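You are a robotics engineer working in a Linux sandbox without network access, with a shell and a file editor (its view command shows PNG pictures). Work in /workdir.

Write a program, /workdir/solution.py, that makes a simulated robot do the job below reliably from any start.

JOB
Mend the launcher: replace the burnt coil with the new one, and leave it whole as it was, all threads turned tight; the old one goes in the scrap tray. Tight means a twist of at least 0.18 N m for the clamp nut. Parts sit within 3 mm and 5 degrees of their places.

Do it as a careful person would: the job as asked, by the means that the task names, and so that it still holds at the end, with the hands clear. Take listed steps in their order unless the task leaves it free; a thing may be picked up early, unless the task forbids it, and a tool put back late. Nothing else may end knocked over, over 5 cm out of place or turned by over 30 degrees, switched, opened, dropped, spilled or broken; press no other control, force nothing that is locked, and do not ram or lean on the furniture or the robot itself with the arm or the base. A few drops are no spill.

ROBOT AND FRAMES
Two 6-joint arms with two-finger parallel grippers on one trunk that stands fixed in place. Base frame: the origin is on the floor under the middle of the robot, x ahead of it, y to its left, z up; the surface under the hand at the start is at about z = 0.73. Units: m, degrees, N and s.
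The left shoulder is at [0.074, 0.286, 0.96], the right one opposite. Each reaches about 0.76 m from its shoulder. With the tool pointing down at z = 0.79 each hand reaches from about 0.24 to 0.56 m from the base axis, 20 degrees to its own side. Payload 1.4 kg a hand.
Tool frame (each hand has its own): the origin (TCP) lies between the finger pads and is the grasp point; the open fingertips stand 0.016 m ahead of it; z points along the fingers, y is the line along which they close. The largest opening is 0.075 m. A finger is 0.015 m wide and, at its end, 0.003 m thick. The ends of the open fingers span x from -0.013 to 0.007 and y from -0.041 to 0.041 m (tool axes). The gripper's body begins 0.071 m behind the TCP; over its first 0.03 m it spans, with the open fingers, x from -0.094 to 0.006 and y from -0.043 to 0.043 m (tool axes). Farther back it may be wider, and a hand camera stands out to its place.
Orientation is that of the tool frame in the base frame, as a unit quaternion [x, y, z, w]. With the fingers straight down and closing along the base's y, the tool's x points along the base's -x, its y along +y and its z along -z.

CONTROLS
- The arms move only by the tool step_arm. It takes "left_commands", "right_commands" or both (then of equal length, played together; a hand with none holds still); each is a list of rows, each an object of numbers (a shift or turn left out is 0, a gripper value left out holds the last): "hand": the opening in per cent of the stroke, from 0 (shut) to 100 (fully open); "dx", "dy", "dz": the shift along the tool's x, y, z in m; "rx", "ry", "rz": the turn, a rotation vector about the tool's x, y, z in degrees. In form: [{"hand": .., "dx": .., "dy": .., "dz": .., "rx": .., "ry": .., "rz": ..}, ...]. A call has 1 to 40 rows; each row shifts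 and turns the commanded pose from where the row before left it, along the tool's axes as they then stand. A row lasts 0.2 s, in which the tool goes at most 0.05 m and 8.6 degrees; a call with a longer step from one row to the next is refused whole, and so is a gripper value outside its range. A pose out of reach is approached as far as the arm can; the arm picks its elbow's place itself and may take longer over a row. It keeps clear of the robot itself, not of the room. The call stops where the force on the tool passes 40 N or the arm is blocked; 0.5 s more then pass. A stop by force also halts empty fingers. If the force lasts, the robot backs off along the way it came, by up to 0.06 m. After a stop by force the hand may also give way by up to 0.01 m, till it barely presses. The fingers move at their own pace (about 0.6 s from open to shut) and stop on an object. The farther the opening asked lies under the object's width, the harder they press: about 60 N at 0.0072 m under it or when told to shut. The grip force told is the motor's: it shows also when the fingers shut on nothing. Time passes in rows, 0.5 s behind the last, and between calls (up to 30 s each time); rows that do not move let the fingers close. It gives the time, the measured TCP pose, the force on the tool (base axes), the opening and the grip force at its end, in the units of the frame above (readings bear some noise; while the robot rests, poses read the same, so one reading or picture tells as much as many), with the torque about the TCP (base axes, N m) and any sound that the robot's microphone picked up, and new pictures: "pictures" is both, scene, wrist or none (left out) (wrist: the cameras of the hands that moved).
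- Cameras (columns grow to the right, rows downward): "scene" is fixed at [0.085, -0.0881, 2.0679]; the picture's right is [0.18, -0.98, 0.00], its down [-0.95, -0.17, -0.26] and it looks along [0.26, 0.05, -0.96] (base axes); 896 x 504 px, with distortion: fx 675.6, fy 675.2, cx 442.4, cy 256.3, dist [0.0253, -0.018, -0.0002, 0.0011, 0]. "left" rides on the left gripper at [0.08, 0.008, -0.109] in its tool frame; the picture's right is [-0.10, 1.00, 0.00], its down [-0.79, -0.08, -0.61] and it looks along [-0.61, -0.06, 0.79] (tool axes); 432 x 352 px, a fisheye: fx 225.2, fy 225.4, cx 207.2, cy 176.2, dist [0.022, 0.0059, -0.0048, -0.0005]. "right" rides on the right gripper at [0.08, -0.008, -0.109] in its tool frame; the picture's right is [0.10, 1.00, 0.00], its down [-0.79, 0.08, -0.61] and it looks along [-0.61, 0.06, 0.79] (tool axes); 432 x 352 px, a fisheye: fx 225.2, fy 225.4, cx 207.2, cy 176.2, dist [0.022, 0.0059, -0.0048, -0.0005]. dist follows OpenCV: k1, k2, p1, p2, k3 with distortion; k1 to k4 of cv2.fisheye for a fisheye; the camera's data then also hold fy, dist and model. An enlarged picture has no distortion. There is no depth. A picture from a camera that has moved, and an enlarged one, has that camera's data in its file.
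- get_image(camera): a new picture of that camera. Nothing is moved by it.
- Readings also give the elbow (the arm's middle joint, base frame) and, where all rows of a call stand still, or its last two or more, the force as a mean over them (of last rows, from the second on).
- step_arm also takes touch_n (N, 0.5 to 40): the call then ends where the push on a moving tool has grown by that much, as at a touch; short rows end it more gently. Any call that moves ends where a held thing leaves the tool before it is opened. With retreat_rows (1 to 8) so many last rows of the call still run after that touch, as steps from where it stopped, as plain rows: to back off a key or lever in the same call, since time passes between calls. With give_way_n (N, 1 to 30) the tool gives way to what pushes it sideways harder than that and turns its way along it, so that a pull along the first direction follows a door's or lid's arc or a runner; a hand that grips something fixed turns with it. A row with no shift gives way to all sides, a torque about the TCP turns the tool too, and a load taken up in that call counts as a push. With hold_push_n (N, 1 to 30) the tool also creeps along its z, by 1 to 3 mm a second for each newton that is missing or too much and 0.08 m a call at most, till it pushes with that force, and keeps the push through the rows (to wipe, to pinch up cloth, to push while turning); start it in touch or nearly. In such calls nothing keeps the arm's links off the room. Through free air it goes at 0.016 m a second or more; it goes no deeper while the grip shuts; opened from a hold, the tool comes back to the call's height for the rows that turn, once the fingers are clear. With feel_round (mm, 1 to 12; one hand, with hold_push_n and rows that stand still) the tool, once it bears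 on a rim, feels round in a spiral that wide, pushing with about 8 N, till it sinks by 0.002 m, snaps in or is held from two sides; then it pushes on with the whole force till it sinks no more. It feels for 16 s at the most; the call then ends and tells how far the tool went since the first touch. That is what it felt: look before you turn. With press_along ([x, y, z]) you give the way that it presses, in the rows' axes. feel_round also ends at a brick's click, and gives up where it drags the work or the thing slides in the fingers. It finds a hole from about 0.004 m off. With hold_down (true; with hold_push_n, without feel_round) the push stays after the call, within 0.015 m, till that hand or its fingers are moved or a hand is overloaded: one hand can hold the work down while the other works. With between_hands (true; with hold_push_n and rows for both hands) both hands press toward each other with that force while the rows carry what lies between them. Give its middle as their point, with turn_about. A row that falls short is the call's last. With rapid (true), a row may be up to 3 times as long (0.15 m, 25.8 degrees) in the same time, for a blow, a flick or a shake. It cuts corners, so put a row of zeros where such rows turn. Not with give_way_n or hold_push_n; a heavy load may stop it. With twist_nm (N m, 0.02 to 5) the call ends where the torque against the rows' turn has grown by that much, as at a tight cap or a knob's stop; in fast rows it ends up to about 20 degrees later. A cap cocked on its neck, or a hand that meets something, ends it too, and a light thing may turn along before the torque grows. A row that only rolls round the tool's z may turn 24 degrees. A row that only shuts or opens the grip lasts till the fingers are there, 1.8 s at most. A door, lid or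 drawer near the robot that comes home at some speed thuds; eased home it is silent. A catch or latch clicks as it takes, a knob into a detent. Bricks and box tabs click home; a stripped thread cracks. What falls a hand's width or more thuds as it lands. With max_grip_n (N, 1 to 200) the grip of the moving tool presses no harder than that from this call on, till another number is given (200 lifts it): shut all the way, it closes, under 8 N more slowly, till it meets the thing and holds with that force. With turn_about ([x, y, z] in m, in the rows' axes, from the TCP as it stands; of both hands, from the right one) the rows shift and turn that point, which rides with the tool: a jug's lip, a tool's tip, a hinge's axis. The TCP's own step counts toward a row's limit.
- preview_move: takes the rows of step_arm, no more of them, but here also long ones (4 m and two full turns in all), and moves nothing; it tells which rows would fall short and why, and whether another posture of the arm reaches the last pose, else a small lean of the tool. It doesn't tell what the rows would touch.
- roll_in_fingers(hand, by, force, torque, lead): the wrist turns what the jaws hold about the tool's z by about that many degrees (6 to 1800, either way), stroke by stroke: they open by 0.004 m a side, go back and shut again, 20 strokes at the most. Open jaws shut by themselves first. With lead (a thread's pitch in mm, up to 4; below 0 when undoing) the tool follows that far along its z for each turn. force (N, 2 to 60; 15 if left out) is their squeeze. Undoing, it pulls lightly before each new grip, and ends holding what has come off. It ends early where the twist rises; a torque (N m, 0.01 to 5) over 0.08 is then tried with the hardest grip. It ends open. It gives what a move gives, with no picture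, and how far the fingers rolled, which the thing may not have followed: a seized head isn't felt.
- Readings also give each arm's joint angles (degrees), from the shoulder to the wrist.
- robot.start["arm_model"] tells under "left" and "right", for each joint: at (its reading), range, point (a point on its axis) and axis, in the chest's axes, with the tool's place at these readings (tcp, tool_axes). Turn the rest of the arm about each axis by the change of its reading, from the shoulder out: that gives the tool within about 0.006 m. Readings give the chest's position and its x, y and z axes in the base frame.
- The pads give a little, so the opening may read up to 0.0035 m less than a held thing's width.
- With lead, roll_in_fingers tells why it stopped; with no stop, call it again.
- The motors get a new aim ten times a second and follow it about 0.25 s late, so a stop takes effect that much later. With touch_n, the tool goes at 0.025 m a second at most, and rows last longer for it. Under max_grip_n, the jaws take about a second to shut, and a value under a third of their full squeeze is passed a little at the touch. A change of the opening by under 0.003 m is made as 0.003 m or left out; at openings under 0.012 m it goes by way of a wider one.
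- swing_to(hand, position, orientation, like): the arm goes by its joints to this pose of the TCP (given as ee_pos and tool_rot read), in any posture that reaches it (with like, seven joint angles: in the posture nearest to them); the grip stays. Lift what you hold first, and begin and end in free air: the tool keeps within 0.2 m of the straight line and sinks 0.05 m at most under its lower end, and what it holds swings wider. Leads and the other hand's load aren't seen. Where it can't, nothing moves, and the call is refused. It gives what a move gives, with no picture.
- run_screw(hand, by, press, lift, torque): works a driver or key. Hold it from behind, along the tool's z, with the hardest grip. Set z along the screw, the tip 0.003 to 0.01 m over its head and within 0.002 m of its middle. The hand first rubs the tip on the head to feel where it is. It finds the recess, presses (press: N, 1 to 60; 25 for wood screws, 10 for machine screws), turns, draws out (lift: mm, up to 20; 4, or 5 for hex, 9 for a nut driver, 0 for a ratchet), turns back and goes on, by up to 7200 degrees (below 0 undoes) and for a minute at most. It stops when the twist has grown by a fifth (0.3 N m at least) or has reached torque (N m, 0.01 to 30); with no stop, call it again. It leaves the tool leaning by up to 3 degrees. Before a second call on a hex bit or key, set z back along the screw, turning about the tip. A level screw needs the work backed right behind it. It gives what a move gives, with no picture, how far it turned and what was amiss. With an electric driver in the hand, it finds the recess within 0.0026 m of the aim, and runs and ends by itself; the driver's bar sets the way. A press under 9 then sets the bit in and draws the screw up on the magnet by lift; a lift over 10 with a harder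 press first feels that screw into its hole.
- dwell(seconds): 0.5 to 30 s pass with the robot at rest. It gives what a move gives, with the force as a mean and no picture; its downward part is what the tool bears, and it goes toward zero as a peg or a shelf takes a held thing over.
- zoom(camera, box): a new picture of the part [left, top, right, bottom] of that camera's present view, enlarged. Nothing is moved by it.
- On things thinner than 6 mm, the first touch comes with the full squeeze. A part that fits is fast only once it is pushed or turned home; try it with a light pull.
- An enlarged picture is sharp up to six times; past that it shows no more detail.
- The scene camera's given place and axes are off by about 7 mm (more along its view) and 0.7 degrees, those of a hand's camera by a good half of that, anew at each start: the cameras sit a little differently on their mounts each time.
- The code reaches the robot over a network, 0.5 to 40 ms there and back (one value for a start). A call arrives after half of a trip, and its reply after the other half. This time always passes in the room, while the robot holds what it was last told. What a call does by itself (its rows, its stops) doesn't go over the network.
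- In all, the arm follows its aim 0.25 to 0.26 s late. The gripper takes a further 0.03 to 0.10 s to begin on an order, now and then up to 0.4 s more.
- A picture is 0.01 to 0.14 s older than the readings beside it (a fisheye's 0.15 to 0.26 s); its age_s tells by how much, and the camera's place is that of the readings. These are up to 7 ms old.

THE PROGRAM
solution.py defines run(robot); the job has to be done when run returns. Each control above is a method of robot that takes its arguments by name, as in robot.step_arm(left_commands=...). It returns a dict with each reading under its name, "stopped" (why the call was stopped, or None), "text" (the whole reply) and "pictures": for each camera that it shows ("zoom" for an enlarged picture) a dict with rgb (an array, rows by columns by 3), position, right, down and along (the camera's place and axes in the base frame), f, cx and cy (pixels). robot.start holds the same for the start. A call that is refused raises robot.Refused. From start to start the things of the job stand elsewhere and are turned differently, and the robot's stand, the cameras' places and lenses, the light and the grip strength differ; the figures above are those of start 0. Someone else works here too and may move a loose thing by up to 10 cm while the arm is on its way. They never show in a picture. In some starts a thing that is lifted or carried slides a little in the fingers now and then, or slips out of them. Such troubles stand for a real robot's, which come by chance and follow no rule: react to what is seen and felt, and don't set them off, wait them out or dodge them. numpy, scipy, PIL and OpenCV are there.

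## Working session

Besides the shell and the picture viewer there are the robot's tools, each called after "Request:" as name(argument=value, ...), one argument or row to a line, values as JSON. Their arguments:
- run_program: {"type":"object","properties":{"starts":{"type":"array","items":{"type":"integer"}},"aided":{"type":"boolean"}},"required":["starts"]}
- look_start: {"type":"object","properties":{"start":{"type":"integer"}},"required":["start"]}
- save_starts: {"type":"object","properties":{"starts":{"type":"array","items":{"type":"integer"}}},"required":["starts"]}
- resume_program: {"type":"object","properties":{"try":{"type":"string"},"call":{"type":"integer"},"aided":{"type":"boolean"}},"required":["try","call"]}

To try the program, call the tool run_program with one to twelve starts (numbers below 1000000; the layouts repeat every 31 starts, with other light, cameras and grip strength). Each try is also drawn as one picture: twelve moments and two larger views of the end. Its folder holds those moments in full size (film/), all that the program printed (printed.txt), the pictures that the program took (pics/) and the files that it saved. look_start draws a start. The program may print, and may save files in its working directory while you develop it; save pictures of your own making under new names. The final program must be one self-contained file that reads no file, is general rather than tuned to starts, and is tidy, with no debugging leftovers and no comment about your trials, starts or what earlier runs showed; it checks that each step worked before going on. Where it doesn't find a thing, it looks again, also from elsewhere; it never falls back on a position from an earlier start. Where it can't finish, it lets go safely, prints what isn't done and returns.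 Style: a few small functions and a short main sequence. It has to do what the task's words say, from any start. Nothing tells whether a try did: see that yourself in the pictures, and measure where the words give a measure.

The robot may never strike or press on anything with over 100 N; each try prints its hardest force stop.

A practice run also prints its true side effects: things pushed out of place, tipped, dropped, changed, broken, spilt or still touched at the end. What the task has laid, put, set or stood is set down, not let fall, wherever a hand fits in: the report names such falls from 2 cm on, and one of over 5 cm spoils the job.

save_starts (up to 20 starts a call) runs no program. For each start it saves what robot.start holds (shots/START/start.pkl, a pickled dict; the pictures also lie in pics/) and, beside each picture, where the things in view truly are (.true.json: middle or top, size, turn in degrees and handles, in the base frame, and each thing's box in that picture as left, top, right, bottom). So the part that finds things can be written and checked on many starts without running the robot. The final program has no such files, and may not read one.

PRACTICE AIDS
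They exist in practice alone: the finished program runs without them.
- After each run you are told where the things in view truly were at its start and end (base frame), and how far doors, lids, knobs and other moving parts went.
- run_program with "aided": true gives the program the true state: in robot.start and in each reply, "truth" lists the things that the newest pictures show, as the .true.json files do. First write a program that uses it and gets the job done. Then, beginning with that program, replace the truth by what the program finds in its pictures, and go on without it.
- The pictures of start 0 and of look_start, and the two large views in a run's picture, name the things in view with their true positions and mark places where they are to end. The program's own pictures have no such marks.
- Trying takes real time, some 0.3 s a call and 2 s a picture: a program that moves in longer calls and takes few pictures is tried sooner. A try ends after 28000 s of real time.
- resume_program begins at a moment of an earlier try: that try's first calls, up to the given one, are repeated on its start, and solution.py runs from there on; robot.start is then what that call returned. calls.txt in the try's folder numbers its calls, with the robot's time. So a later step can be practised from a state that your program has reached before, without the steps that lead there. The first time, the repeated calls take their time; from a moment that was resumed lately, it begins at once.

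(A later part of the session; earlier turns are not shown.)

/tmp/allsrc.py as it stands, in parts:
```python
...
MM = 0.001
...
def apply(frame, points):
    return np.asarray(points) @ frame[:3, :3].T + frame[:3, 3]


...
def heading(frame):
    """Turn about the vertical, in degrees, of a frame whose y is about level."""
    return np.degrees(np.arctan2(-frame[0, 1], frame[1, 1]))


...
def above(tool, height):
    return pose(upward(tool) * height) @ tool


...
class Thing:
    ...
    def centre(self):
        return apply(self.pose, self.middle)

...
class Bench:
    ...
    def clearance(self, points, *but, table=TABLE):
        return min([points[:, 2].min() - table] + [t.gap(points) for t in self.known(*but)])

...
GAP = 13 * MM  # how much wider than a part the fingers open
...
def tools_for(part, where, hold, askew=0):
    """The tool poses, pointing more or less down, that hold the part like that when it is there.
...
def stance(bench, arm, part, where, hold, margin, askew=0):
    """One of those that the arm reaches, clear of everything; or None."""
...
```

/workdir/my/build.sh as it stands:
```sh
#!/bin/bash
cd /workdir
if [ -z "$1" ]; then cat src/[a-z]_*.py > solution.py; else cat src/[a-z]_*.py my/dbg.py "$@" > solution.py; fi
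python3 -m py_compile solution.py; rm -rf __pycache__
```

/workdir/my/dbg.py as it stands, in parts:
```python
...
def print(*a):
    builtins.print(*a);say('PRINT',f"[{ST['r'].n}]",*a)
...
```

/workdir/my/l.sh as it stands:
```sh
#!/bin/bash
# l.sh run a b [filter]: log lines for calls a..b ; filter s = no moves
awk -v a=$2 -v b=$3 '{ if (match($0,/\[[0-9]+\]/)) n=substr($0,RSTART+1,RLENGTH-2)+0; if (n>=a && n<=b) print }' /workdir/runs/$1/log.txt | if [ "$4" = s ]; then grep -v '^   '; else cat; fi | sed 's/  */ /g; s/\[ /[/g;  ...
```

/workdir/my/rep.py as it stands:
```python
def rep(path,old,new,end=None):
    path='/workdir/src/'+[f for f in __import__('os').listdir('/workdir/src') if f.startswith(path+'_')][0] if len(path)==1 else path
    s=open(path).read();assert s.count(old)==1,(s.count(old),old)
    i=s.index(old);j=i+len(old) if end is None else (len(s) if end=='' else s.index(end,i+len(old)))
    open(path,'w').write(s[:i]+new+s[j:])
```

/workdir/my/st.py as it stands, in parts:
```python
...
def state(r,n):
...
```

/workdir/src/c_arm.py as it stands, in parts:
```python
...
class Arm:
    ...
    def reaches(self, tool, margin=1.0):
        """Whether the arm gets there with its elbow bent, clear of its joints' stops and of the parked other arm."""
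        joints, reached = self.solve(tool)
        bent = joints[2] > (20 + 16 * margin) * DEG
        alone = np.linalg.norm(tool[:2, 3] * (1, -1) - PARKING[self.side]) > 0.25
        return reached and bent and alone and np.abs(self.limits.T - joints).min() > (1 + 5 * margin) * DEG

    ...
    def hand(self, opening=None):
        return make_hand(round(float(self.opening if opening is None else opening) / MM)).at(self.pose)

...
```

```bash
cd /workdir; cat my/dbg.py my/st.py my/t.sh; ls runs | tail -15; cat runs/031_start174/printed.txt | tail -30; cat runs/031_start159/printed.txt | tail; ls runs/031_start159 runs/031_start159/film
```

```text
# ---- development logging
import pickle, time, traceback, builtins
np.set_printoptions(precision=2,suppress=True,linewidth=220)
LOG=[];ST={}
_f=open('log.txt','w')
def say(*a):
    builtins.print(*a,file=_f);_f.flush()
def print(*a):
    builtins.print(*a);say('PRINT',f"[{ST['r'].n}]",*a)
def mmdeg(v): return np.round(v/np.repeat([MM,DEG],3),1)
def ps(P): return f"{np.round((P[:3,3]-[0,0,TABLE])*1e3,1)} h={heading(P):.0f} tilt={np.degrees(np.arccos(np.clip(P[2,2],-1,1))):.1f}"
class Spy:
    def __init__(s,r): s.r=r;s.n=0;s.start=r.start;s.Refused=r.Refused;s.truth=r.start.get('truth')
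    def __getattr__(s,k):
        def call(**a):
            o=getattr(s.r,k)(**a);s.n+=1
            if k=='step_arm': s.reply=o
            if o.get('truth'): s.truth=o['truth']
            if k!='step_arm' and 'sound' in o.get('text','').lower(): say('SOUND',o['text'][-300:])
            return o
        return call
_play=Arm.play
def play(self,aims,opening=None,**o):
    want=aims[-1] if aims else self.aim
    try: return _play(self,aims,opening,**o)
    finally:
        r=self.robot.reply
        say(f"   [{self.robot.n}] {self.side[0]} t={r['t']:.0f} n={len(aims)} p={np.round((self.pose[:3,3]-[0,0,TABLE])*1e3,1)} h={heading(self.pose):.0f} lag={mmdeg(difference(self.read,want))} f={self.force} m={self.moment} w={self.opening*1e3:.1f} g={r[self.side+'_grasp_force']} {r['stopped'] or ''}",*[l for l in r['text'].split('\n') if not l.startswith(('t:','left_','right_','chest','stopped')) and 'joints allow' not in l])
Arm.play=play
_rs=Arm.restate
def restate(self):
    p=self.read;n=self.robot.n;_rs(self);say(f"   [{self.robot.n}] sync moved={mmdeg(difference(self.read,p))[:3]} lag={mmdeg(difference(self.read,self.aim))[:3]}"+(' SKIPPED' if n==self.robot.n else ''))
Arm.restate=restate
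_rec=recognise
def recognise(view,thing,guesses,others,reach,carried=(),**k):
    t0=time.process_time();f=_rec(view,thing,guesses,others,reach,carried,**k);r=ST['r'];a=ST['b'].arm
    tr=[(t['centre'],t['yaw'],t['tilt']) for t in r.truth or [] if t['name'].startswith(thing.name) and 'centre' in t]
    say(f"  see[{r.n}] {thing.name} {f.share:.2f} g={len(guesses)} d={mmdeg(difference(f.pose,guesses[0]))} at {ps(f.pose)} f={view.f:.0f} {time.process_time()-t0:.1f}s",tr or '')
    LOG.append(dict(kind='see',n=r.n,name=thing.name,jpg=cv2.imencode('.png',view.rgb.clip(0,255).astype(np.uint8))[1],f=view.f,c=view.centre,pose=view.pose,guesses=guesses,reach=reach,k=k,
        others=[(t.name,t.pose) for t in others],carried=[(t.name,t.place.offset) for t in carried],w=float(a.opening),found=tuple(f),read=a.read,q=a.joints,travel=a.travel,side=a.side,mount=a.mount,truth=tr,held=thing.is_on(a)))
    return f
_ov=Arm.overview
def overview(self):
    v=_ov(self);LOG.append(dict(kind='wide',n=self.robot.n,name='wide',jpg=cv2.imencode('.png',v.rgb.clip(0,255).astype(np.uint8))[1],f=v.f,c=v.centre,pose=v.pose,others=[(t.name,t.pose) for t in ST['b'].known()+[self.hand()]],carried=[],w=float(self.opening),bare=np.packbits(ST['b'].bare_mat)));say(f'  wide[{self.robot.n}] f={v.f:.0f}');return v
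Arm.overview=overview
def _trace(name):
    fn=globals()[name]
    def w(*a,**k):
        say(f"{name}[{ST['r'].n}]",*[x.name if isinstance(x,Thing) else ps(x.pose) if isinstance(x,Place) else x.__name__ if callable(x) else '' for x in a[1:]]);t0=time.process_time()
        o=fn(*a,**k)
        if name=='plan': say(' ->',o[0].side,'hold',[h is o[1] for h in a[1].holds].index(True),ps(o[2].pose),f'{time.process_time()-t0:.1f}s')
        if name=='reach_for_nut': say(' -> spanner',o.arm.side,'hold',[h is o.hold for h in o.nut.holds].index(True),f'{o.first:.0f} {o.last:.0f}')
        if name=='raised': say(f' -> raised {o*1e3:.2f}')
        return o
    w.__name__=name;globals()[name]=w
for _n in 'persist plan approach grasp bring release raised unscrew start_thread back_off let_go reach_for_nut'.split(): _trace(_n)
_binit=Bench.__init__
def binit(self,robot): _binit(self,robot);ST['b']=self
Bench.__init__=binit
_run=run
def run(robot):
    ST['r']=Spy(robot);LOG.append(dict(kind='start',n=0,name='start',start=robot.start))
    try: _run(ST['r'])
    except BaseException: say(traceback.format_exc());raise
    finally: say('END cpu',time.process_time());pickle.dump(LOG,open('log.pkl','wb'))
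# rebuilds the bench at a logged sighting: b,part,e = state(run,n)
from v import *
def state(r,n):
    L=load(r);rob=Fake(0);rob.start=L[0]['start'];b=Bench(rob)
    for e in L[1:]:
        if e['n']>n: break
        if e['kind']=='wide': b.bare_mat=np.unpackbits(e['bare'])[:b.bare_mat.size].reshape(b.bare_mat.shape).astype(bool);continue
        a=b.arm=b.arms[e['side']];a.read,a.joints,a.travel,a.mount,a.opening=e['read'],e['q'],e['travel'],e['mount'],e['w'];a.pose=displaced(a.read,a.error(a.joints));last=e
        if e['name']=='launcher' and e['found'][1]>=.64: b.take_bearings(Fit(a.pose@a.mount@inv(e['pose'])@e['found'][0],*e['found'][1:]))
    e=last;free=list(b.things)
    for name,P in [(e['name'],e['found'][0])]+e['others']:
        t=next((t for t in free if t.name==name),None)
        if t: free.remove(t);t.place=Place(None,t.squared(P))
    return b,next(t for t in b.things if t.name==e['name']),e
def why(b,arm,part,hold):
    F=np.vstack([arm.hand(hold.width+x).points for x in (0,GAP)])
    for tool in tools_for(part,part.pose,hold):
        q,ok=arm.solve(tool)
        if ok: print('  h',round(heading(tool)),'q',np.degrees(q).round(),'lim',np.degrees(np.abs(arm.limits.T-q).min()).round(1),'up',arm.reaches(above(tool,.05),0),'table',((apply(tool,F)[:,2].min()-apply(part.pose,part.points)[:,2].min())*1e3).round(1),[(t.name,round(g*1e3,1)) for t in b.known(part) for g in [t.gap(apply(tool,F))] if g<.005])
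#!/bin/bash
# terse log without moves: t.sh run a b
W=400 /workdir/my/l.sh $1 $2 $3 s | sed 's/ d=\[[^]]*\]//; s/ f=[0-9]* [0-9.]*s//; /see.*launcher/s/ at .*//; s/, (\[[^]]*0.804\], [^)]*)//; s/(\[[^]]*0.804\], [^)]*), //; s/clamp //; s/Trying again: //' | cut -c1-${W:-150}
030_start179
030_start181
030_start182
030_start183
030_start185
031_start156
031_start159
031_start160
031_start164
031_start166
031_start169
031_start171
031_start173
031_start174
031_start181
DROP burnt coil 12 22
Trying again: the burnt coil is not seen in the fingers.
DROP burnt coil 4 21
Trying again: the burnt coil is not seen in the fingers.
Trying again: the burnt coil can no longer be gripped as planned.
Trying again: the scrap tray is not where it was.
Trying again: the scrap tray is not where it was.
DROP new coil 2 25
Trying again: the new coil is not seen in the fingers.
DROP new coil 18 26
Trying again: the new coil is not seen in the fingers.
DROP new coil 3 9
Trying again: the new coil is not seen in the fingers.
Trying again: the new coil can no longer be gripped as planned.
Trying again: the new coil can no longer be gripped as planned.
Trying again: the new coil can no longer be gripped as planned.
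Trying again: the new coil can no longer be gripped as planned.
Trying again: the new coil can no longer be gripped as planned.
Trying again: the new coil can no longer be gripped as planned.
Trying again: the new coil can no longer be gripped as planned.
Trying again: the new coil can no longer be gripped as planned.
Trying again: the new coil can no longer be gripped as planned.
Stopped: it failed twelve times. Not done: seat the new coil; put the clamp bridge back; screw on the far clamp nut; screw on the near clamp nut; tighten the near clamp nut; tighten the far clamp nut; look the launcher over.
Trying again: the burnt coil is not seen in the fingers.
Trying again: the burnt coil is not where it was.
Trying again: the scrap tray is not where it was.
DROP new coil 7 21
Trying again: the new coil is not seen in the fingers.
DROP new coil 1 26
Trying again: the new coil is not seen in the fingers.
DROP new coil 8 30
Trying again: the new coil is not seen in the fingers.
The launcher is mended.
runs/031_start159:
calls.txt
film
film.png
log.pkl
log.txt
pics
printed.txt
solution.py

runs/031_start159/film:
00_0s.png
01_54s.png
02_112s.png
03_192s.png
04_316s.png
05_489s.png
06_754s.png
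07_932s.png
08_1147s.png
09_1415s.png
10_1744s.png
11_2124s.png
```

```bash
cd /workdir; grep -n "can no longer" runs/031_start174/log.txt | head -12; N=$(grep "can no longer" runs/031_start174/log.txt | sed -n 2p | sed 's/.*\[\([0-9]*\)\].*/\1/'); echo $N; my/t.sh 031_start174 $((N-25)) $((N+45))
```

```text
520:PRINT [498] Trying again: the burnt coil can no longer be gripped as planned.
831:PRINT [790] Trying again: the new coil can no longer be gripped as planned.
844:PRINT [800] Trying again: the new coil can no longer be gripped as planned.
857:PRINT [810] Trying again: the new coil can no longer be gripped as planned.
870:PRINT [820] Trying again: the new coil can no longer be gripped as planned.
883:PRINT [830] Trying again: the new coil can no longer be gripped as planned.
896:PRINT [840] Trying again: the new coil can no longer be gripped as planned.
909:PRINT [850] Trying again: the new coil can no longer be gripped as planned.
922:PRINT [860] Trying again: the new coil can no longer be gripped as planned.
935:PRINT [870] Trying again: the new coil can no longer be gripped as planned.
790
 see[766] new coil 0.29 g=19 at [459.2 -75.7 21.9] h=153 tilt=9.0 [([0.456, -0.067, 0.777], -136.0, 64)]
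 see[770] launcher 0.89 g=1
 see[771] new coil 0.27 g=19 at [458.5 -76.6 19.9] h=147 tilt=5.7 [([0.456, -0.067, 0.777], -136.0, 64)]
 see[772] new coil 0.23 g=1 at [469.6 -67.7 13.7] h=3 tilt=5.1 [([0.456, -0.067, 0.777], -136.0, 64)]
 wide[773] f=169
 see[774] new coil 0.28 g=18 at [458. -76.7 20.] h=147 tilt=5.3 [([0.456, -0.067, 0.777], -136.0, 64)]
 see[775] new coil 0.39 g=300 at [466.3 -70.4 25.9] h=129 tilt=52.3 [([0.456, -0.067, 0.777], -136.0, 64)]
 see[779] launcher 0.86 g=1
 see[780] new coil 0.28 g=19 at [460.2 -73.4 10.9] h=144 tilt=9.1 [([0.456, -0.067, 0.777], -136.0, 64)]
 see[781] new coil 0.22 g=1 at [459.1 -78.2 29.4] h=-7 tilt=2.5 [([0.456, -0.067, 0.777], -136.0, 64)]
 wide[782] f=169
 see[783] new coil 0.42 g=18 at [455.3 -80.2 17.8] h=-56 tilt=93.8 [([0.456, -0.067, 0.777], -136.0, 64)]
 see[784] new coil 0.74 g=300 at [457.2 -68.4 43.4] h=131 tilt=116.9 [([0.456, -0.067, 0.777], -136.0, 64)]
plan[784] new coil 
 -> right hold 59 [339. -33. 22.6] h=-0 tilt=0.0 5.7s
approach[784] new coil 
 see[789] launcher 0.79 g=1
 see[790] new coil 0.82 g=19 at [456.7 -69.4 45.9] h=130 tilt=114.9 [([0.456, -0.067, 0.777], -136.0, 64)]
PRINT [790] the new coil can no longer be gripped as planned.
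back_off[790]
 see[794] new coil 0.76 g=19 at [457.2 -69.9 45.9] h=131 tilt=116.3 [([0.456, -0.067, 0.777], -136.0, 64)]
plan[794] new coil 
 -> right hold 68 [339. 0. 22.6] h=-0 tilt=0.0 6.2s
approach[794] new coil 
 see[799] launcher 0.74 g=1
 see[800] new coil 0.81 g=19 at [456.7 -69.4 46.1] h=129 tilt=114.7 [([0.456, -0.067, 0.777], -136.0, 64)]
PRINT [800] the new coil can no longer be gripped as planned.
back_off[800]
 see[804] new coil 0.75 g=19 at [457.9 -70.7 45.7] h=131 tilt=116.3 [([0.456, -0.067, 0.777], -136.0, 64)]
plan[804] new coil 
 -> right hold 59 [339. -33. 22.6] h=-0 tilt=0.0 6.1s
approach[804] new coil 
 see[809] launcher 0.78 g=1
 see[810] new coil 0.84 g=19 at [456.6 -69.8 46.1] h=130 tilt=114.9 [([0.456, -0.067, 0.777], -136.0, 64)]
PRINT [810] the new coil can no longer be gripped as planned.
back_off[810]
 see[814] new coil 0.76 g=19 at [456.8 -69.4 45.3] h=131 tilt=116.3 [([0.456, -0.067, 0.777], -136.0, 64)]
plan[814] new coil 
 -> right hold 68 [339. -33. 22.6] h=-0 tilt=0.0 6.1s
approach[814] new coil 
 see[819] launcher 0.74 g=1
 see[820] new coil 0.81 g=19 at [456.8 -69.3 45.9] h=130 tilt=114.8 [([0.456, -0.067, 0.777], -136.0, 64)]
PRINT [820] the new coil can no longer be gripped as planned.
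back_off[820]
 see[824] new coil 0.74 g=19 at [457.9 -71. 45.2] h=131 tilt=116.4 [([0.456, -0.067, 0.777], -136.0, 64)]
plan[824] new coil 
 -> right hold 59 [339. -33. 22.6] h=-0 tilt=0.0 5.9s
approach[824] new coil 
 see[829] launcher 0.77 g=1
 see[830] new coil 0.83 g=19 at [456.7 -69.9 46.1] h=130 tilt=114.8 [([0.456, -0.067, 0.777], -136.0, 64)]
PRINT [830] the new coil can no longer be gripped as planned.
back_off[830]
 see[834] new coil 0.74 g=19 at [456.9 -69.5 45.2] h=131 tilt=116.3 [([0.456, -0.067, 0.777], -136.0, 64)]
plan[834] new coil 
 -> right hold 59 [339. -33. 22.6] h=-0 tilt=0.0 6.3s
approach[834] new coil 
```

View /workdir/runs/031_start159/film/11_2124s.png

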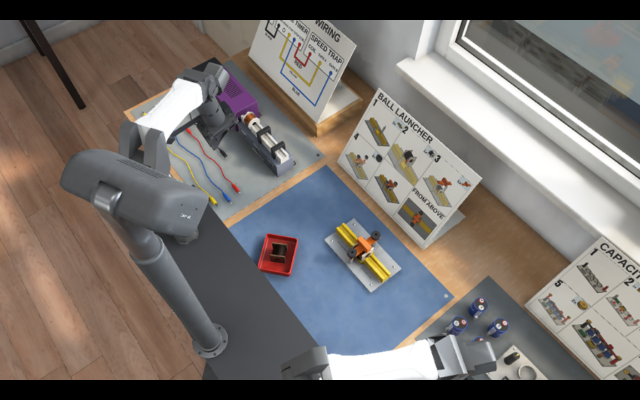

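```bash
cd /workdir/my; cat > x1.py <<'E'
from st import *
for n,h in ((794,68),(800,68),(804,59),(810,59)):
    b,part,e=state('031_start174',n);arm=b.arm;hold=part.holds[h]
    print(n,h,hold.width,[stance(b,arm,part,part.pose,hold,m) is not None for m in (1,.3,0)], part.centre.round(4))
    bulk=np.vstack([arm.hand(hold.width).points, arm.bulk(hold.width + GAP)])
    for tool in tools_for(part,part.pose,hold):
        print('   h',round(heading(tool)),'z',tool[2,2].round(3),'y',tool[2,1].round(2),[arm.reaches(tool,m) for m in (1,.3,0)],[round(1e3*b.clearance(apply(above(tool,k*MM),bulk),part),1) for k in (0,15,35,60)])
E
PYTHONPATH=.:$PYTHONPATH python3 x1.py
```

```text
794 68 0.045 [True, True, True] [ 0.46 -0.07  0.78]
   h 65 z -0.713 y 0.23 [np.True_, np.True_, np.True_] [np.float64(1.6), np.float64(3.8), np.float64(6.0), np.float64(26.1)]
800 68 0.045 [False, False, False] [ 0.46 -0.07  0.78]
804 59 0.045 [True, True, True] [ 0.46 -0.07  0.78]
   h 65 z -0.712 y 0.23 [np.True_, np.True_, np.True_] [np.float64(7.0), np.float64(9.0), np.float64(18.8), np.float64(30.0)]
810 59 0.045 [False, False, False] [ 0.46 -0.07  0.78]
```

```bash
cd /workdir/my; cat > x2.py <<'E'
from rep import rep
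rep('e','def tools_for(part, where, hold, askew=0):','def tools_for(part, where, hold, askew=0, steepness=0.7):')
rep('e','if tool[2, 2] < -0.7]','if tool[2, 2] < -steepness]')
rep('e','tools = sorted(tools_for(part, where, hold, askew),','tools = sorted(tools_for(part, where, hold, askew, 0.7 if margin else 0.65),')
rep('c','''        trouble = reply["stopped"] or next((w for w in ("out of reach", "leant on something") if w in reply["text"]), "")
        if trouble:''','''        warnings = (words for words in ("out of reach", "leant on something") if words in reply["text"])
        trouble = reply["stopped"] or next(warnings, None)
        if trouble:''')
rep('c','''            step = down * np.clip(miss @ down, MM, stride) + (miss - miss @ down * down) * steer * (0.5 if count else 0.8)
''','''            sideways = (miss - miss @ down * down) * steer * (0.5 if count else 0.8)
            step = down * np.clip(miss @ down, MM, stride) + sideways
''')
rep('d','"""For each cell of the table, how much bare mat would be left round the part if it lay there turned like that."""','"""For each cell of the table, how much bare mat would be left round the part if it lay there like that."""')
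E
PYTHONPATH=.:$PYTHONPATH python3 x2.py; cd ..; awk 'length>120 {print FILENAME": "FNR}' src/*.py; cd my; PYTHONPATH=.:$PYTHONPATH python3 x1.py | cut -c1-100; cd ..; cat src/a_vision.py
```

```text
794 68 0.045 [True, True, True] [ 0.46 -0.07  0.78]
   h 65 z -0.713 y 0.23 [np.True_, np.True_, np.True_] [np.float64(1.6), np.float64(3.8), np.float64
800 68 0.045 [False, False, True] [ 0.46 -0.07  0.78]
804 59 0.045 [True, True, True] [ 0.46 -0.07  0.78]
   h 65 z -0.712 y 0.23 [np.True_, np.True_, np.True_] [np.float64(7.0), np.float64(9.0), np.float64
810 59 0.045 [False, False, True] [ 0.46 -0.07  0.78]
"""Mend the ball launcher: swap its burnt coil for the new one and clamp it tight again.

Things are found by fitting their shapes to the hand cameras' pictures. The launcher also serves as
the landmark from which each arm learns the error of its own readings.
"""
import contextlib
import copy
import functools
import itertools
from collections import namedtuple

import cv2
import numpy as np
from scipy.linalg import block_diag
from scipy.spatial import ConvexHull
from scipy.spatial.transform import Rotation

MM = 0.001
DEG = np.pi / 180
UP = np.array([0.0, 0.0, 1.0])
TABLE = 0.732
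DICE = np.random.default_rng(0)


class Setback(Exception):
    """A step did not work out and is worth another try."""


class Stuck(Exception):
    """The job cannot be finished."""


# ---------------------------------------------------------------- poses (4 x 4 matrices)

def pose(place=(0, 0, 0), axes=None):
    out = np.eye(4)
    out[:3, 3] = place
    if axes is not None:
        out[:3, :3] = axes
    return out


def turn(axis, degrees):
    return pose(axes=Rotation.from_euler(axis, degrees, degrees=True).as_matrix())


def rise(height):
    return pose((0, 0, height))


def inv(frame):
    return pose(-frame[:3, :3].T @ frame[:3, 3], frame[:3, :3].T)


def apply(frame, points):
    return np.asarray(points) @ frame[:3, :3].T + frame[:3, 3]


def unit(vectors):
    return vectors / (np.linalg.norm(vectors, axis=-1, keepdims=True) + 1e-12)


def to_twist(frame):
    return np.r_[frame[:3, 3], Rotation.from_matrix(frame[:3, :3]).as_rotvec()]


def from_twist(twist):
    return pose(twist[:3], Rotation.from_rotvec(twist[3:]).as_matrix())


def difference(to, start):
    """Shift and rotation vector from one pose to another, in base axes."""
    return np.r_[to[:3, 3] - start[:3, 3], Rotation.from_matrix(to[:3, :3] @ start[:3, :3].T).as_rotvec()]


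def displaced(start, change):
    return pose(start[:3, 3] + change[:3], Rotation.from_rotvec(change[3:]).as_matrix() @ start[:3, :3])


def apart(a, b):
    """Distance, and angle in degrees, between two poses."""
    return np.linalg.norm(difference(a, b).reshape(2, 3), axis=1) / (1, DEG)


def lever(offset):
    """The matrix that carries a small shift and rotation over to a point that far away."""
    out = np.eye(6)
    out[:3, 3:] = np.cross(np.eye(3), offset).T
    return out


def heading(frame):
    """Turn about the vertical, in degrees, of a frame whose y is about level."""
    return np.degrees(np.arctan2(-frame[0, 1], frame[1, 1]))


def wrap(degrees):
    return (degrees + 180) % 360 - 180


def on_table(place, degrees=0.0):
    return pose((place[0], place[1], TABLE)) @ turn("z", degrees)


def upward(tool):
    """The steepest way along the pads: straight up, unless the fingers close along a slant."""
    return unit(UP - tool[2, 1] * tool[:3, 1])


def above(tool, height):
    return pose(upward(tool) * height) @ tool


# ---------------------------------------------------------------- shapes

# Typical look of each surface: log brightness against the mat, log red/green, log blue/green.
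PAINT = {
    "mat": (0.0, -0.2, 0.22), "wood": (0.3, 0.2, -0.27), "grey": (0.1, -0.04, 0.0),
    "steel": (0.25, -0.02, 0.02), "yellow": (0.05, 0.15, -0.76), "orange": (-0.15, 0.54, -0.46),
    "black": (-0.8, 0.0, 0.02), "hole": (-2.0, 0.0, 0.02), "brass": (0.1, 0.35, -0.7),
    "white": (0.4, 0.0, 0.0), "copper": (-0.4, 0.51, -0.47), "ring": (-0.6, 0.1, -0.25),
    "soot": (-1.0, 0.22, -0.16), "char": (-1.5, 0.08, -0.05), "red": (-0.3, 1.0, -0.06),
    "rust": (-0.9, 0.6, -0.5), "glare": (0.7, 0.0, 0.0),
}
BACKDROPS = np.array([PAINT[name] for name in ("mat", "wood", "grey", "grey")])
FAR = 9.0


class Solid:
    """A convex piece of a thing, given by its corners in mm."""

    def __init__(self, corners, paint, traced=True):
        self.corners = np.asarray(corners, float) * MM
        self.paint = np.array(PAINT[paint])
        self.traced = traced
        hull = ConvexHull(self.corners)
        _, first = np.unique(hull.equations.round(5), axis=0, return_index=True)
        self.planes = hull.equations[first]
        ends, faces = [], []
        for i, neighbours in enumerate(hull.neighbors):
            for k, j in enumerate(neighbours):
                if i < j and hull.equations[i, :3] @ hull.equations[j, :3] < 0.9999:
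                    ends.append(np.delete(hull.simplices[i], k))
                    faces.append(hull.equations[[i, j]])
        self.ends, self.faces = np.array(ends), np.array(faces)
        self.sharp = np.sum(self.faces[:, 0, :3] * self.faces[:, 1, :3], axis=1) < 0.6

    def edges_seen_from(self, eye):
        front = (self.faces[..., :3] @ eye + self.faces[..., 3] > 0).sum(axis=1)
        return self.corners[self.ends[(front == 1) | ((front == 2) & self.sharp)]]


def box(xs, ys, zs):
    return np.array(list(itertools.product(xs, ys, zs)), float)


def drum(radius, zs, sides=24):
    angles = np.arange(sides) * 2 * np.pi / sides
    return np.array([(radius * np.cos(a), radius * np.sin(a), z) for z in zs for a in angles])


class Place(namedtuple("Place", "support offset depth", defaults=[0.0])):
    """A pose on a support (a thing, an arm, or None for the room); a part is guided for `depth` on its way in."""

    @property
    def pose(self):
        return self.support.pose @ self.offset if self.support else self.offset


class Thing:
    """A rigid thing: its solids, the place where it is believed to be and, for a part, its seat in the launcher.

    `likes` are the turns that leave it looking the same, `rests` the ways it can lie on a table
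    (the proper one first) and `holds` the ways to grip it (the best one first).
    """

    def __init__(self, name, solids, colour=None, likes=(), rests=(np.eye(4),), holds=(), creased=True):
        self.name, self.solids, self.colour, self.creased = name, solids, colour, creased
        self.likes, self.holds, self.round = likes, holds, len(likes) > 8
        self.place = self.seat = None
        self.planes = np.vstack([s.planes for s in solids])
        self.starts = np.cumsum([0] + [len(s.planes) for s in solids[:-1]])
        self.bounds = np.array([(s.corners.min(axis=0), s.corners.max(axis=0)) for s in solids])
        edges = np.vstack([s.corners[s.ends] for s in solids])
        points = np.vstack([np.linspace(a, b, int(np.linalg.norm(b - a) / (6 * MM)) + 2) for a, b in edges])
        self.points = points[np.unique((points / (2 * MM)).round(), axis=0, return_index=True)[1]]
        self.middle = (edges.min(axis=(0, 1)) + edges.max(axis=(0, 1))) / 2
        self.radius = np.linalg.norm(self.points - self.middle, axis=1).max()
        self.rests = [rise(max(-apply(rest, edges)[..., 2].min(), 0)) @ rest for rest in rests]

    def at(self, where):
        ghost = copy.copy(self)
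        ghost.place = Place(None, where)
        return ghost

    def is_on(self, support):
        return self.place is not None and self.place.support is support

    @property
    def pose(self):
        return self.place.pose

    @property
    def centre(self):
        return apply(self.pose, self.middle)

    def fits(self, where, wanted, distance, degrees):
        """Whether two poses of this thing are the same to within these bounds."""
        if self.round:
            angle = np.degrees(np.arccos(np.clip(where[:3, 2] @ wanted[:3, 2], -1, 1)))
        else:
            angle = min(apart(where @ like, wanted)[1] for like in self.likes)
        return apart(where, wanted)[0] < distance and angle < degrees

    def squared(self, where):
        """The same pose, but a round thing that is tipped over is spun till its y is level."""
        tipped = self.round and abs(where[2, 2]) < 0.97
        return where @ turn("z", np.degrees(np.arctan2(where[2, 1], where[2, 0]))) if tipped else where

    def lying_at(self, spot):
        """Poses in which the thing may lie on a level surface there, no two of them alike."""
        poses = []
        for rest in self.rests:
            for degrees in range(0, 360, 15):
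                if degrees and self.fits(turn("z", degrees) @ rest, rest, MM, 1):
                    break
                poses.append(pose(spot) @ turn("z", degrees) @ rest)
        return poses

    def whereabouts(self):
        """Its pose and, for a loose part, the other ways in which it might be lying there."""
        foot = np.r_[self.centre[:2], apply(self.pose, self.points)[:, 2].min()]
        return [self.pose] + (self.lying_at(foot) if self.holds and not self.place.support else [])

    def tumbled_at(self, spot):
        """Poses turned every which way, as after a fall."""
        turns = Rotation.from_quat(DICE.normal(size=(2400 // len(self.likes), 4)))
        return [pose(spot) @ self.rests[0] @ pose(axes=axes) for axes in turns.as_matrix()]

    def gap(self, points):
        """Least distance of these points from the thing; below zero where one is inside it."""
        local = apply(inv(self.pose), points)
        local = local[np.linalg.norm(local - self.middle, axis=1) < self.radius + 30 * MM]
        heights = np.maximum.reduceat(local @ self.planes[:, :3].T + self.planes[:, 3], self.starts, axis=1)
        beyond = np.maximum(self.bounds[:, 0] - local[:, None], local[:, None] - self.bounds[:, 1]).max(axis=2)
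        return np.maximum(heights, beyond).min(initial=30 * MM)


# ---------------------------------------------------------------- fitting shapes to pictures

class View:
    """An undistorted picture with the pose of its camera."""

    def __init__(self, rgb, focal, centre, where):
        self.rgb, self.f, self.centre, self.pose = rgb.astype(np.float32), focal, np.array(centre), where
        self.size = np.array(rgb.shape[1::-1])
        red, green, blue = cv2.split(np.log(cv2.GaussianBlur(self.rgb, (0, 0), 0.8) + 10))
        self.look = cv2.merge([0.35 * red + 0.5 * green + 0.15 * blue, red - green, blue - green])

    def shrunk(self, times):
        rgb = cv2.resize(self.rgb, None, fx=1 / times, fy=1 / times, interpolation=cv2.INTER_AREA)
        return View(rgb, self.f / times, (self.centre + 0.5) / times - 0.5, self.pose)

    def project(self, points):
        local = apply(inv(self.pose), points)
        return self.centre + self.f * local[..., :2] / np.maximum(local[..., 2:], 5 * MM)

    def rays(self, pixels):
        flat = (np.asarray(pixels, float) - self.centre) / self.f
        return np.concatenate([flat, np.ones_like(flat[..., :1])], axis=-1) @ self.pose[:3, :3].T

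    def pixels(self, step):
        return np.stack(np.meshgrid(*(np.arange(0, n + step, step) for n in self.size)), axis=-1)

    def shows(self, pixels, margin=3):
        return np.all((pixels >= margin) & (pixels < self.size - margin), axis=-1)


def sample(image, pixels):
    grid = pixels.reshape(len(pixels), -1, 2).astype(np.float32)
    values = cv2.remap(image, grid, None, cv2.INTER_LINEAR, borderMode=cv2.BORDER_REPLICATE)
    return values.reshape(pixels.shape[:-1] + (-1,))


def cast(view, things, pixels):
    """Depth, paint and surface normal of what the model shows at these pixels."""
    rays = view.rays(pixels)
    depth, paint, normal = np.full(len(rays), FAR), np.zeros((len(rays), 3)), np.zeros((len(rays), 3))
    for thing in things:
        normals = thing.planes[:, :3] @ thing.pose[:3, :3].T
        gaps = normals @ (view.pose[:3, 3] - thing.pose[:3, 3]) + thing.planes[:, 3]
        slopes = normals @ rays.T + 1e-12
        reach = -gaps[:, None] / slopes
        enter, leave = np.where(slopes < 0, reach, 0), np.where(slopes > 0, reach, FAR)
        for solid, first in zip(thing.solids, thing.starts):
            rows = slice(first, first + len(solid.planes))
            near = enter[rows].max(axis=0)
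            hit = (near > 0) & (near < leave[rows].min(axis=0)) & (near < depth)
            depth[hit], paint[hit] = near[hit], solid.paint
            normal[hit] = normals[rows][enter[rows][:, hit].argmax(axis=0)]
    return depth, paint, normal


def covered(view, things, pixels):
    return (cast(view, things, pixels.reshape(-1, 2))[0] < FAR).reshape(pixels.shape[:-1])


def edge_points(view, thing):
    """Evenly spread points on the thing's edges that face the camera, and their normals in the picture."""
    eye, spacing = view.pose[:3, 3], view.size[0] / 108
    edges = apply(thing.pose, np.vstack([s.edges_seen_from(apply(inv(thing.pose), eye))
                                         for s in thing.solids if s.traced]))
    ends = np.clip(view.project(edges), -view.size, 2 * view.size)
    run = np.r_[0, np.cumsum(np.linalg.norm(ends[:, 1] - ends[:, 0], axis=1))]
    along = np.interp(np.arange(spacing / 2, run[-1], spacing), run, np.arange(len(run)))
    start, stop = edges[along.astype(int)].transpose(1, 0, 2)
    points = start + (stop - start) * (along % 1)[:, None]
    across = unit(view.project(points + unit(stop - start) * 0.1 * MM) - view.project(points))[:, ::-1] * (1, -1)
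    inside = view.shows(view.project(points)) & ((points - eye) @ view.pose[:3, 2] > 20 * MM)
    return points[inside], across[inside]


def outline(view, thing, others):
    """The edge points that should show, their normals, and the change of look across for each backdrop."""
    points, across = edge_points(view, thing)
    probes = view.project(points) + np.array([-3.0, -0.3, 0.3, 3.0])[:, None, None] * across
    depth, paint, normal = (a.reshape((4, len(points)) + a.shape[1:])
                            for a in cast(view, [thing] + others, probes.reshape(-1, 2)))
    sides = np.where(depth[1:3, :, None, None] < FAR, paint[1:3, :, None], BACKDROPS)
    sides[normal[1:3] @ UP > 0.9, -1] = PAINT["glare"]
    change = unit((sides[1] - sides[0]) * (0.5, 1, 1)) * [[1], [0.85], [0.85], [0.75]]
    visible = depth[1:3].min(axis=0) > apply(inv(view.pose), points)[:, 2] * (1 - 4 / view.f) - 1.5 * MM
    plain = np.all((paint[0] == paint[1]) & (paint[2] == paint[3]), axis=1)
    before, bend, after = np.sum(normal[:-1] * normal[1:], axis=2)
    crease = (bend < 0.7) & (np.minimum(before, after) > 0.9) & thing.creased
    keep = visible & plain & (change[:, 0].any(axis=1) | crease)
    return points[keep], across[keep], change[keep]


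def edge_score(view, pixels, across, change):
    """How well the picture shows the expected edges (rows) at the given pixels (columns), 0 to 1."""
    step = sample(view.look, pixels + 1.5 * across[:, None]) - sample(view.look, pixels - 1.5 * across[:, None])
    step = step * (0.5, 1, 1)
    size = np.linalg.norm(step, axis=-1) + 1e-6
    match = np.maximum((change @ step.transpose(0, 2, 1)).max(axis=1), 0)
    score = np.maximum(match ** 2 / size, 0.5 * size * ~change[:, :1].any(axis=2))
    return score / (score + 0.15)


def find_edges(view, pixels, across, change, reach):
    """Offset in pixels from each model point to its edge in the picture, and a weight."""
    offsets = np.arange(-reach - 0.5, reach + 0.6, 0.5)
    line = pixels[:, None] + offsets[:, None] * across[:, None]
    score = strength = edge_score(view, line, across, change)
    if reach <= 3:
        side = across[:, None, ::-1] * (1, -1)
        step = sum(sample(view.rgb, line + k * side + 0.75 * across[:, None])
                   - sample(view.rgb, line + k * side - 0.75 * across[:, None]) for k in (-1, 0, 1))
        strength = np.linalg.norm(step, axis=-1)
    before, here, after = strength[:, :-2], strength[:, 1:-1], strength[:, 2:]
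    merit = (here >= before) * (here > after) * score[:, 1:-1]
    best = (merit * np.sqrt(here) * np.exp(-0.5 * (offsets[1:-1] / reach) ** 2)).argmax(axis=1)
    at = np.arange(len(best)), best
    shift = 0.25 * (after[at] - before[at]) / np.maximum(2 * here[at] - before[at] - after[at], 1e-6)
    return offsets[1:-1][best] + np.clip(shift, -0.25, 0.25), np.clip((merit[at] - 0.12) / 0.3, 0, 1)


def edge_slopes(view, points, across, frame):
    """How far the edge points move along their normals, in pixels, per unit of twist in the frame."""
    local, pixels = apply(inv(frame), points), view.project(points)
    return np.stack([np.sum((view.project(apply(frame @ from_twist(d), local)) - pixels) * across, axis=1) / 1e-5
                     for d in np.eye(6) * 1e-5], axis=-1)


def slide(view, thing, others, reach):
    """Shift the thing across the line of sight, by up to `reach`, to where it scores best: (score, pose)."""
    points, across, change = outline(view, thing, others)
    if len(points) < 20:
        return 0.0, thing.pose
    scale = apply(inv(view.pose), points)[:, 2].mean() / view.f
    most = int(np.clip(reach / scale / 1.5, 1, 16))
    steps = 1.5 * np.arange(-most, most + 1)
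    shifts = np.stack(np.meshgrid(steps, steps), axis=-1).reshape(-1, 2)
    some = slice(None, None, len(points) // 100 + 1)
    score = edge_score(view, view.project(points)[some, None] + shifts, across[some], change[some]).mean(axis=0)
    score *= 1 - 0.05 * np.sum(shifts ** 2, axis=1) / steps[-1] ** 2
    return score.max(), pose(view.pose[:3, :2] @ shifts[score.argmax()] * scale) @ thing.pose


Fit = namedtuple("Fit", "pose share info")
ROUGH, FINE = [[6, 5, 4], [4, 3, 2]], [[6, 5, 4], [3, 2.5, 2], [2, 2]]


def fit(view, thing, others, carried, spread, stages):
    """Move the thing, and those it carries, till its edges meet the picture's.

    `spread` is the expected error in mm and degrees, `stages` the search widths in pixels. Gives the
    pose, the share of the edges that were found, and the information matrix in the thing's frame.
    """
    prior = np.diag(1 / np.repeat(np.multiply(spread, (MM, DEG)), 3) ** 2)
    if thing.round:
        prior[5, 5] = 1e12
    where, info, share = thing.pose, prior, 0.0
    slack = np.clip(0.25 * MM * view.f / apart(where, view.pose)[0], 1, 2)
    for reaches in stages:
        riders = [t.at(where @ t.place.offset) for t in carried]
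        points, across, change = outline(view, thing.at(where), others + riders)
        if len(points) < 20:
            return Fit(where, 0.0, prior)
        local = apply(inv(where), points)
        for reach in reaches:
            points, twist, step = apply(where, local), to_twist(inv(thing.pose) @ where), np.zeros(6)
            slope = edge_slopes(view, points, across, where)
            miss, weight = find_edges(view, view.project(points), across, change, reach)
            for scale in (reach, reach / 2, reach / 4, reach / 4):
                trust = weight / (1 + ((miss - slope @ step) / scale) ** 2) ** 2 / max(reach / 2, 1) ** 2
                info = prior + slope.T @ (slope * trust[:, None])
                step = np.linalg.solve(info, slope.T @ (trust * miss) - prior @ twist)
            where = where @ from_twist(step)
            share = np.sum((weight > 0.1) & (np.abs(miss - slope @ step) < slack)) / (len(points) + 10)
    return Fit(where, share, info)


def recognise(view, thing, guesses, others, reach, carried=(), spread=(10, 5)):
    """The best fit that starts from one of the guessed poses, which may be off by up to `reach`."""
    coarse = view.shrunk(3)
    starts = sorted((slide(coarse, thing.at(guess), others, reach) for guess in guesses), key=lambda s: -s[0])
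    where = fit(view, thing.at(guesses[0]), others, carried, (3, 0.3), FINE[:2]).pose
    best = fit(view, thing.at(where), others, carried, spread, FINE[2:])
    for _, where in starts[:3 + len(guesses) // 40] + [(0, guesses[0])]:
        where = fit(coarse, thing.at(where), others, carried, spread, ROUGH).pose
        best = max(best, fit(view, thing.at(where), others, carried, spread, FINE), key=lambda f: f.share)
        if best.share > 0.85:
            break
    for farther in (-0.012, 0.012, -0.025, 0.025):
        where = pose((apply(best.pose, thing.middle) - view.pose[:3, 3]) * farther) @ best.pose
        best = max(best, fit(view, thing.at(where), others, carried, spread, FINE[1:]), key=lambda f: f.share)
    return best


# ---------------------------------------------------------------- the table seen from above

CELL = 3 * MM
GRID = np.stack(np.meshgrid(np.arange(0.15, 0.69, CELL), np.arange(-0.6, 0.55, CELL), indexing="ij"), axis=-1)
COLOURS = {
    "mat": lambda light, red, blue: blue - red > 0.17,
    "yellow": lambda light, red, blue: (blue < -0.35) & (red < -0.42 * blue),
    "red": lambda light, red, blue: (red > 0.4) & (abs(blue) < 0.28 * red),
    "orange": lambda light, red, blue: (red > 0.38) & (abs(blue + 0.85 * red) < 0.4 * red),
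    "dark": lambda light, red, blue: np.clip(-light - 0.1, 0, 1) * ((-0.5 < blue) & (blue - red < 0.15) & (red < 0.7)),
}


def coloured(look, colour):
    return COLOURS[colour](*np.moveaxis(look, -1, 0))


def from_above(view, height, screens):
    """The look of each cell of the table at that height, and which cells show past the screening things."""
    points = np.dstack([GRID, np.full(GRID.shape[:2], TABLE + height)])
    pixels = view.project(points)
    screened = cv2.dilate(covered(view, screens, view.pixels(4)).astype(np.float32), np.ones((3, 3)))
    seen = (view.shows(pixels) & (sample(screened, pixels / 4)[..., 0] < 0.5)
            & (apply(inv(view.pose), points)[..., 2] > 20 * MM))
    mat = coloured(view.look, "mat")
    return sample(view.look, pixels) - (np.median(view.look[mat | ~mat.any(), 0]), 0, 0), seen


def likely_spots(view, thing, screens, grounds):
    """Where on the table or the grounds there are patches of the thing's colour and size, the likeliest first."""
    height = min(apply(thing.rests[0], thing.middle)[2], 25 * MM)
    look, seen = from_above(view, height, screens)
    patches = np.dstack([coloured(look, colour) * seen for colour in (thing.colour, "mat")]).astype(np.float32)
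    inner, outer = (cv2.GaussianBlur(patches, (0, 0), k * thing.radius / CELL) for k in (0.4, 1.2))
    nearby = np.exp(-np.sum((GRID - thing.centre[:2]) ** 2, axis=-1) / 0.15 ** 2) if thing.place else 0
    merit = (inner[..., 0] - outer[..., 0]) * (0.15 + outer[..., 1] + nearby)
    spots = []
    while merit.max() > 0.01 and len(spots) < 4:
        spot = GRID.reshape(-1, 2)[merit.argmax()]
        for _ in range(4):
            near = np.linalg.norm(GRID - spot, axis=-1) < 1.2 * thing.radius
            spot, merit[near] = np.average(GRID[near], axis=0, weights=patches[near, 0] + 1e-6), 0
        if all(np.linalg.norm(spot - other[:2]) > thing.radius / 2 for other in spots):
            spots.append(np.r_[spot, TABLE + height])
    return [footing(view, spot, height, grounds) for spot in spots]


def footing(view, point, height, grounds):
    """The spot on the table or the grounds under a thing that shows at this point and is that high at its middle."""
    eye, pixel = view.pose[:3, 3], view.project([point])
    ray = view.rays(pixel)[0]
    level = max(TABLE, eye[2] + cast(view, grounds, pixel)[0][0] * ray[2])
    return eye + ray * (level + height - eye[2]) / ray[2] - UP * height
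```

```bash
cd /workdir; grep -n "steepness" src/e_handling.py; my/build.sh; wc -l solution.py; python3 -m pyflakes solution.py 2>&1 | head; grep -n "open(\|pickle\|truth\|say(" solution.py; for s in 206 207 208 209 211 212 215 187 190 194 201 210; do echo -n "$s:$((s%31)) "; done
```

```text
11:def tools_for(part, where, hold, askew=0, steepness=0.7):
19:    return [tool for tool in tools if tool[2, 2] < -steepness]
1558 solution.py
python3.13: No module named pyflakes
206:20 207:21 208:22 209:23 211:25 212:26 215:29 187:1 190:4 194:8 201:15 210:24 
```

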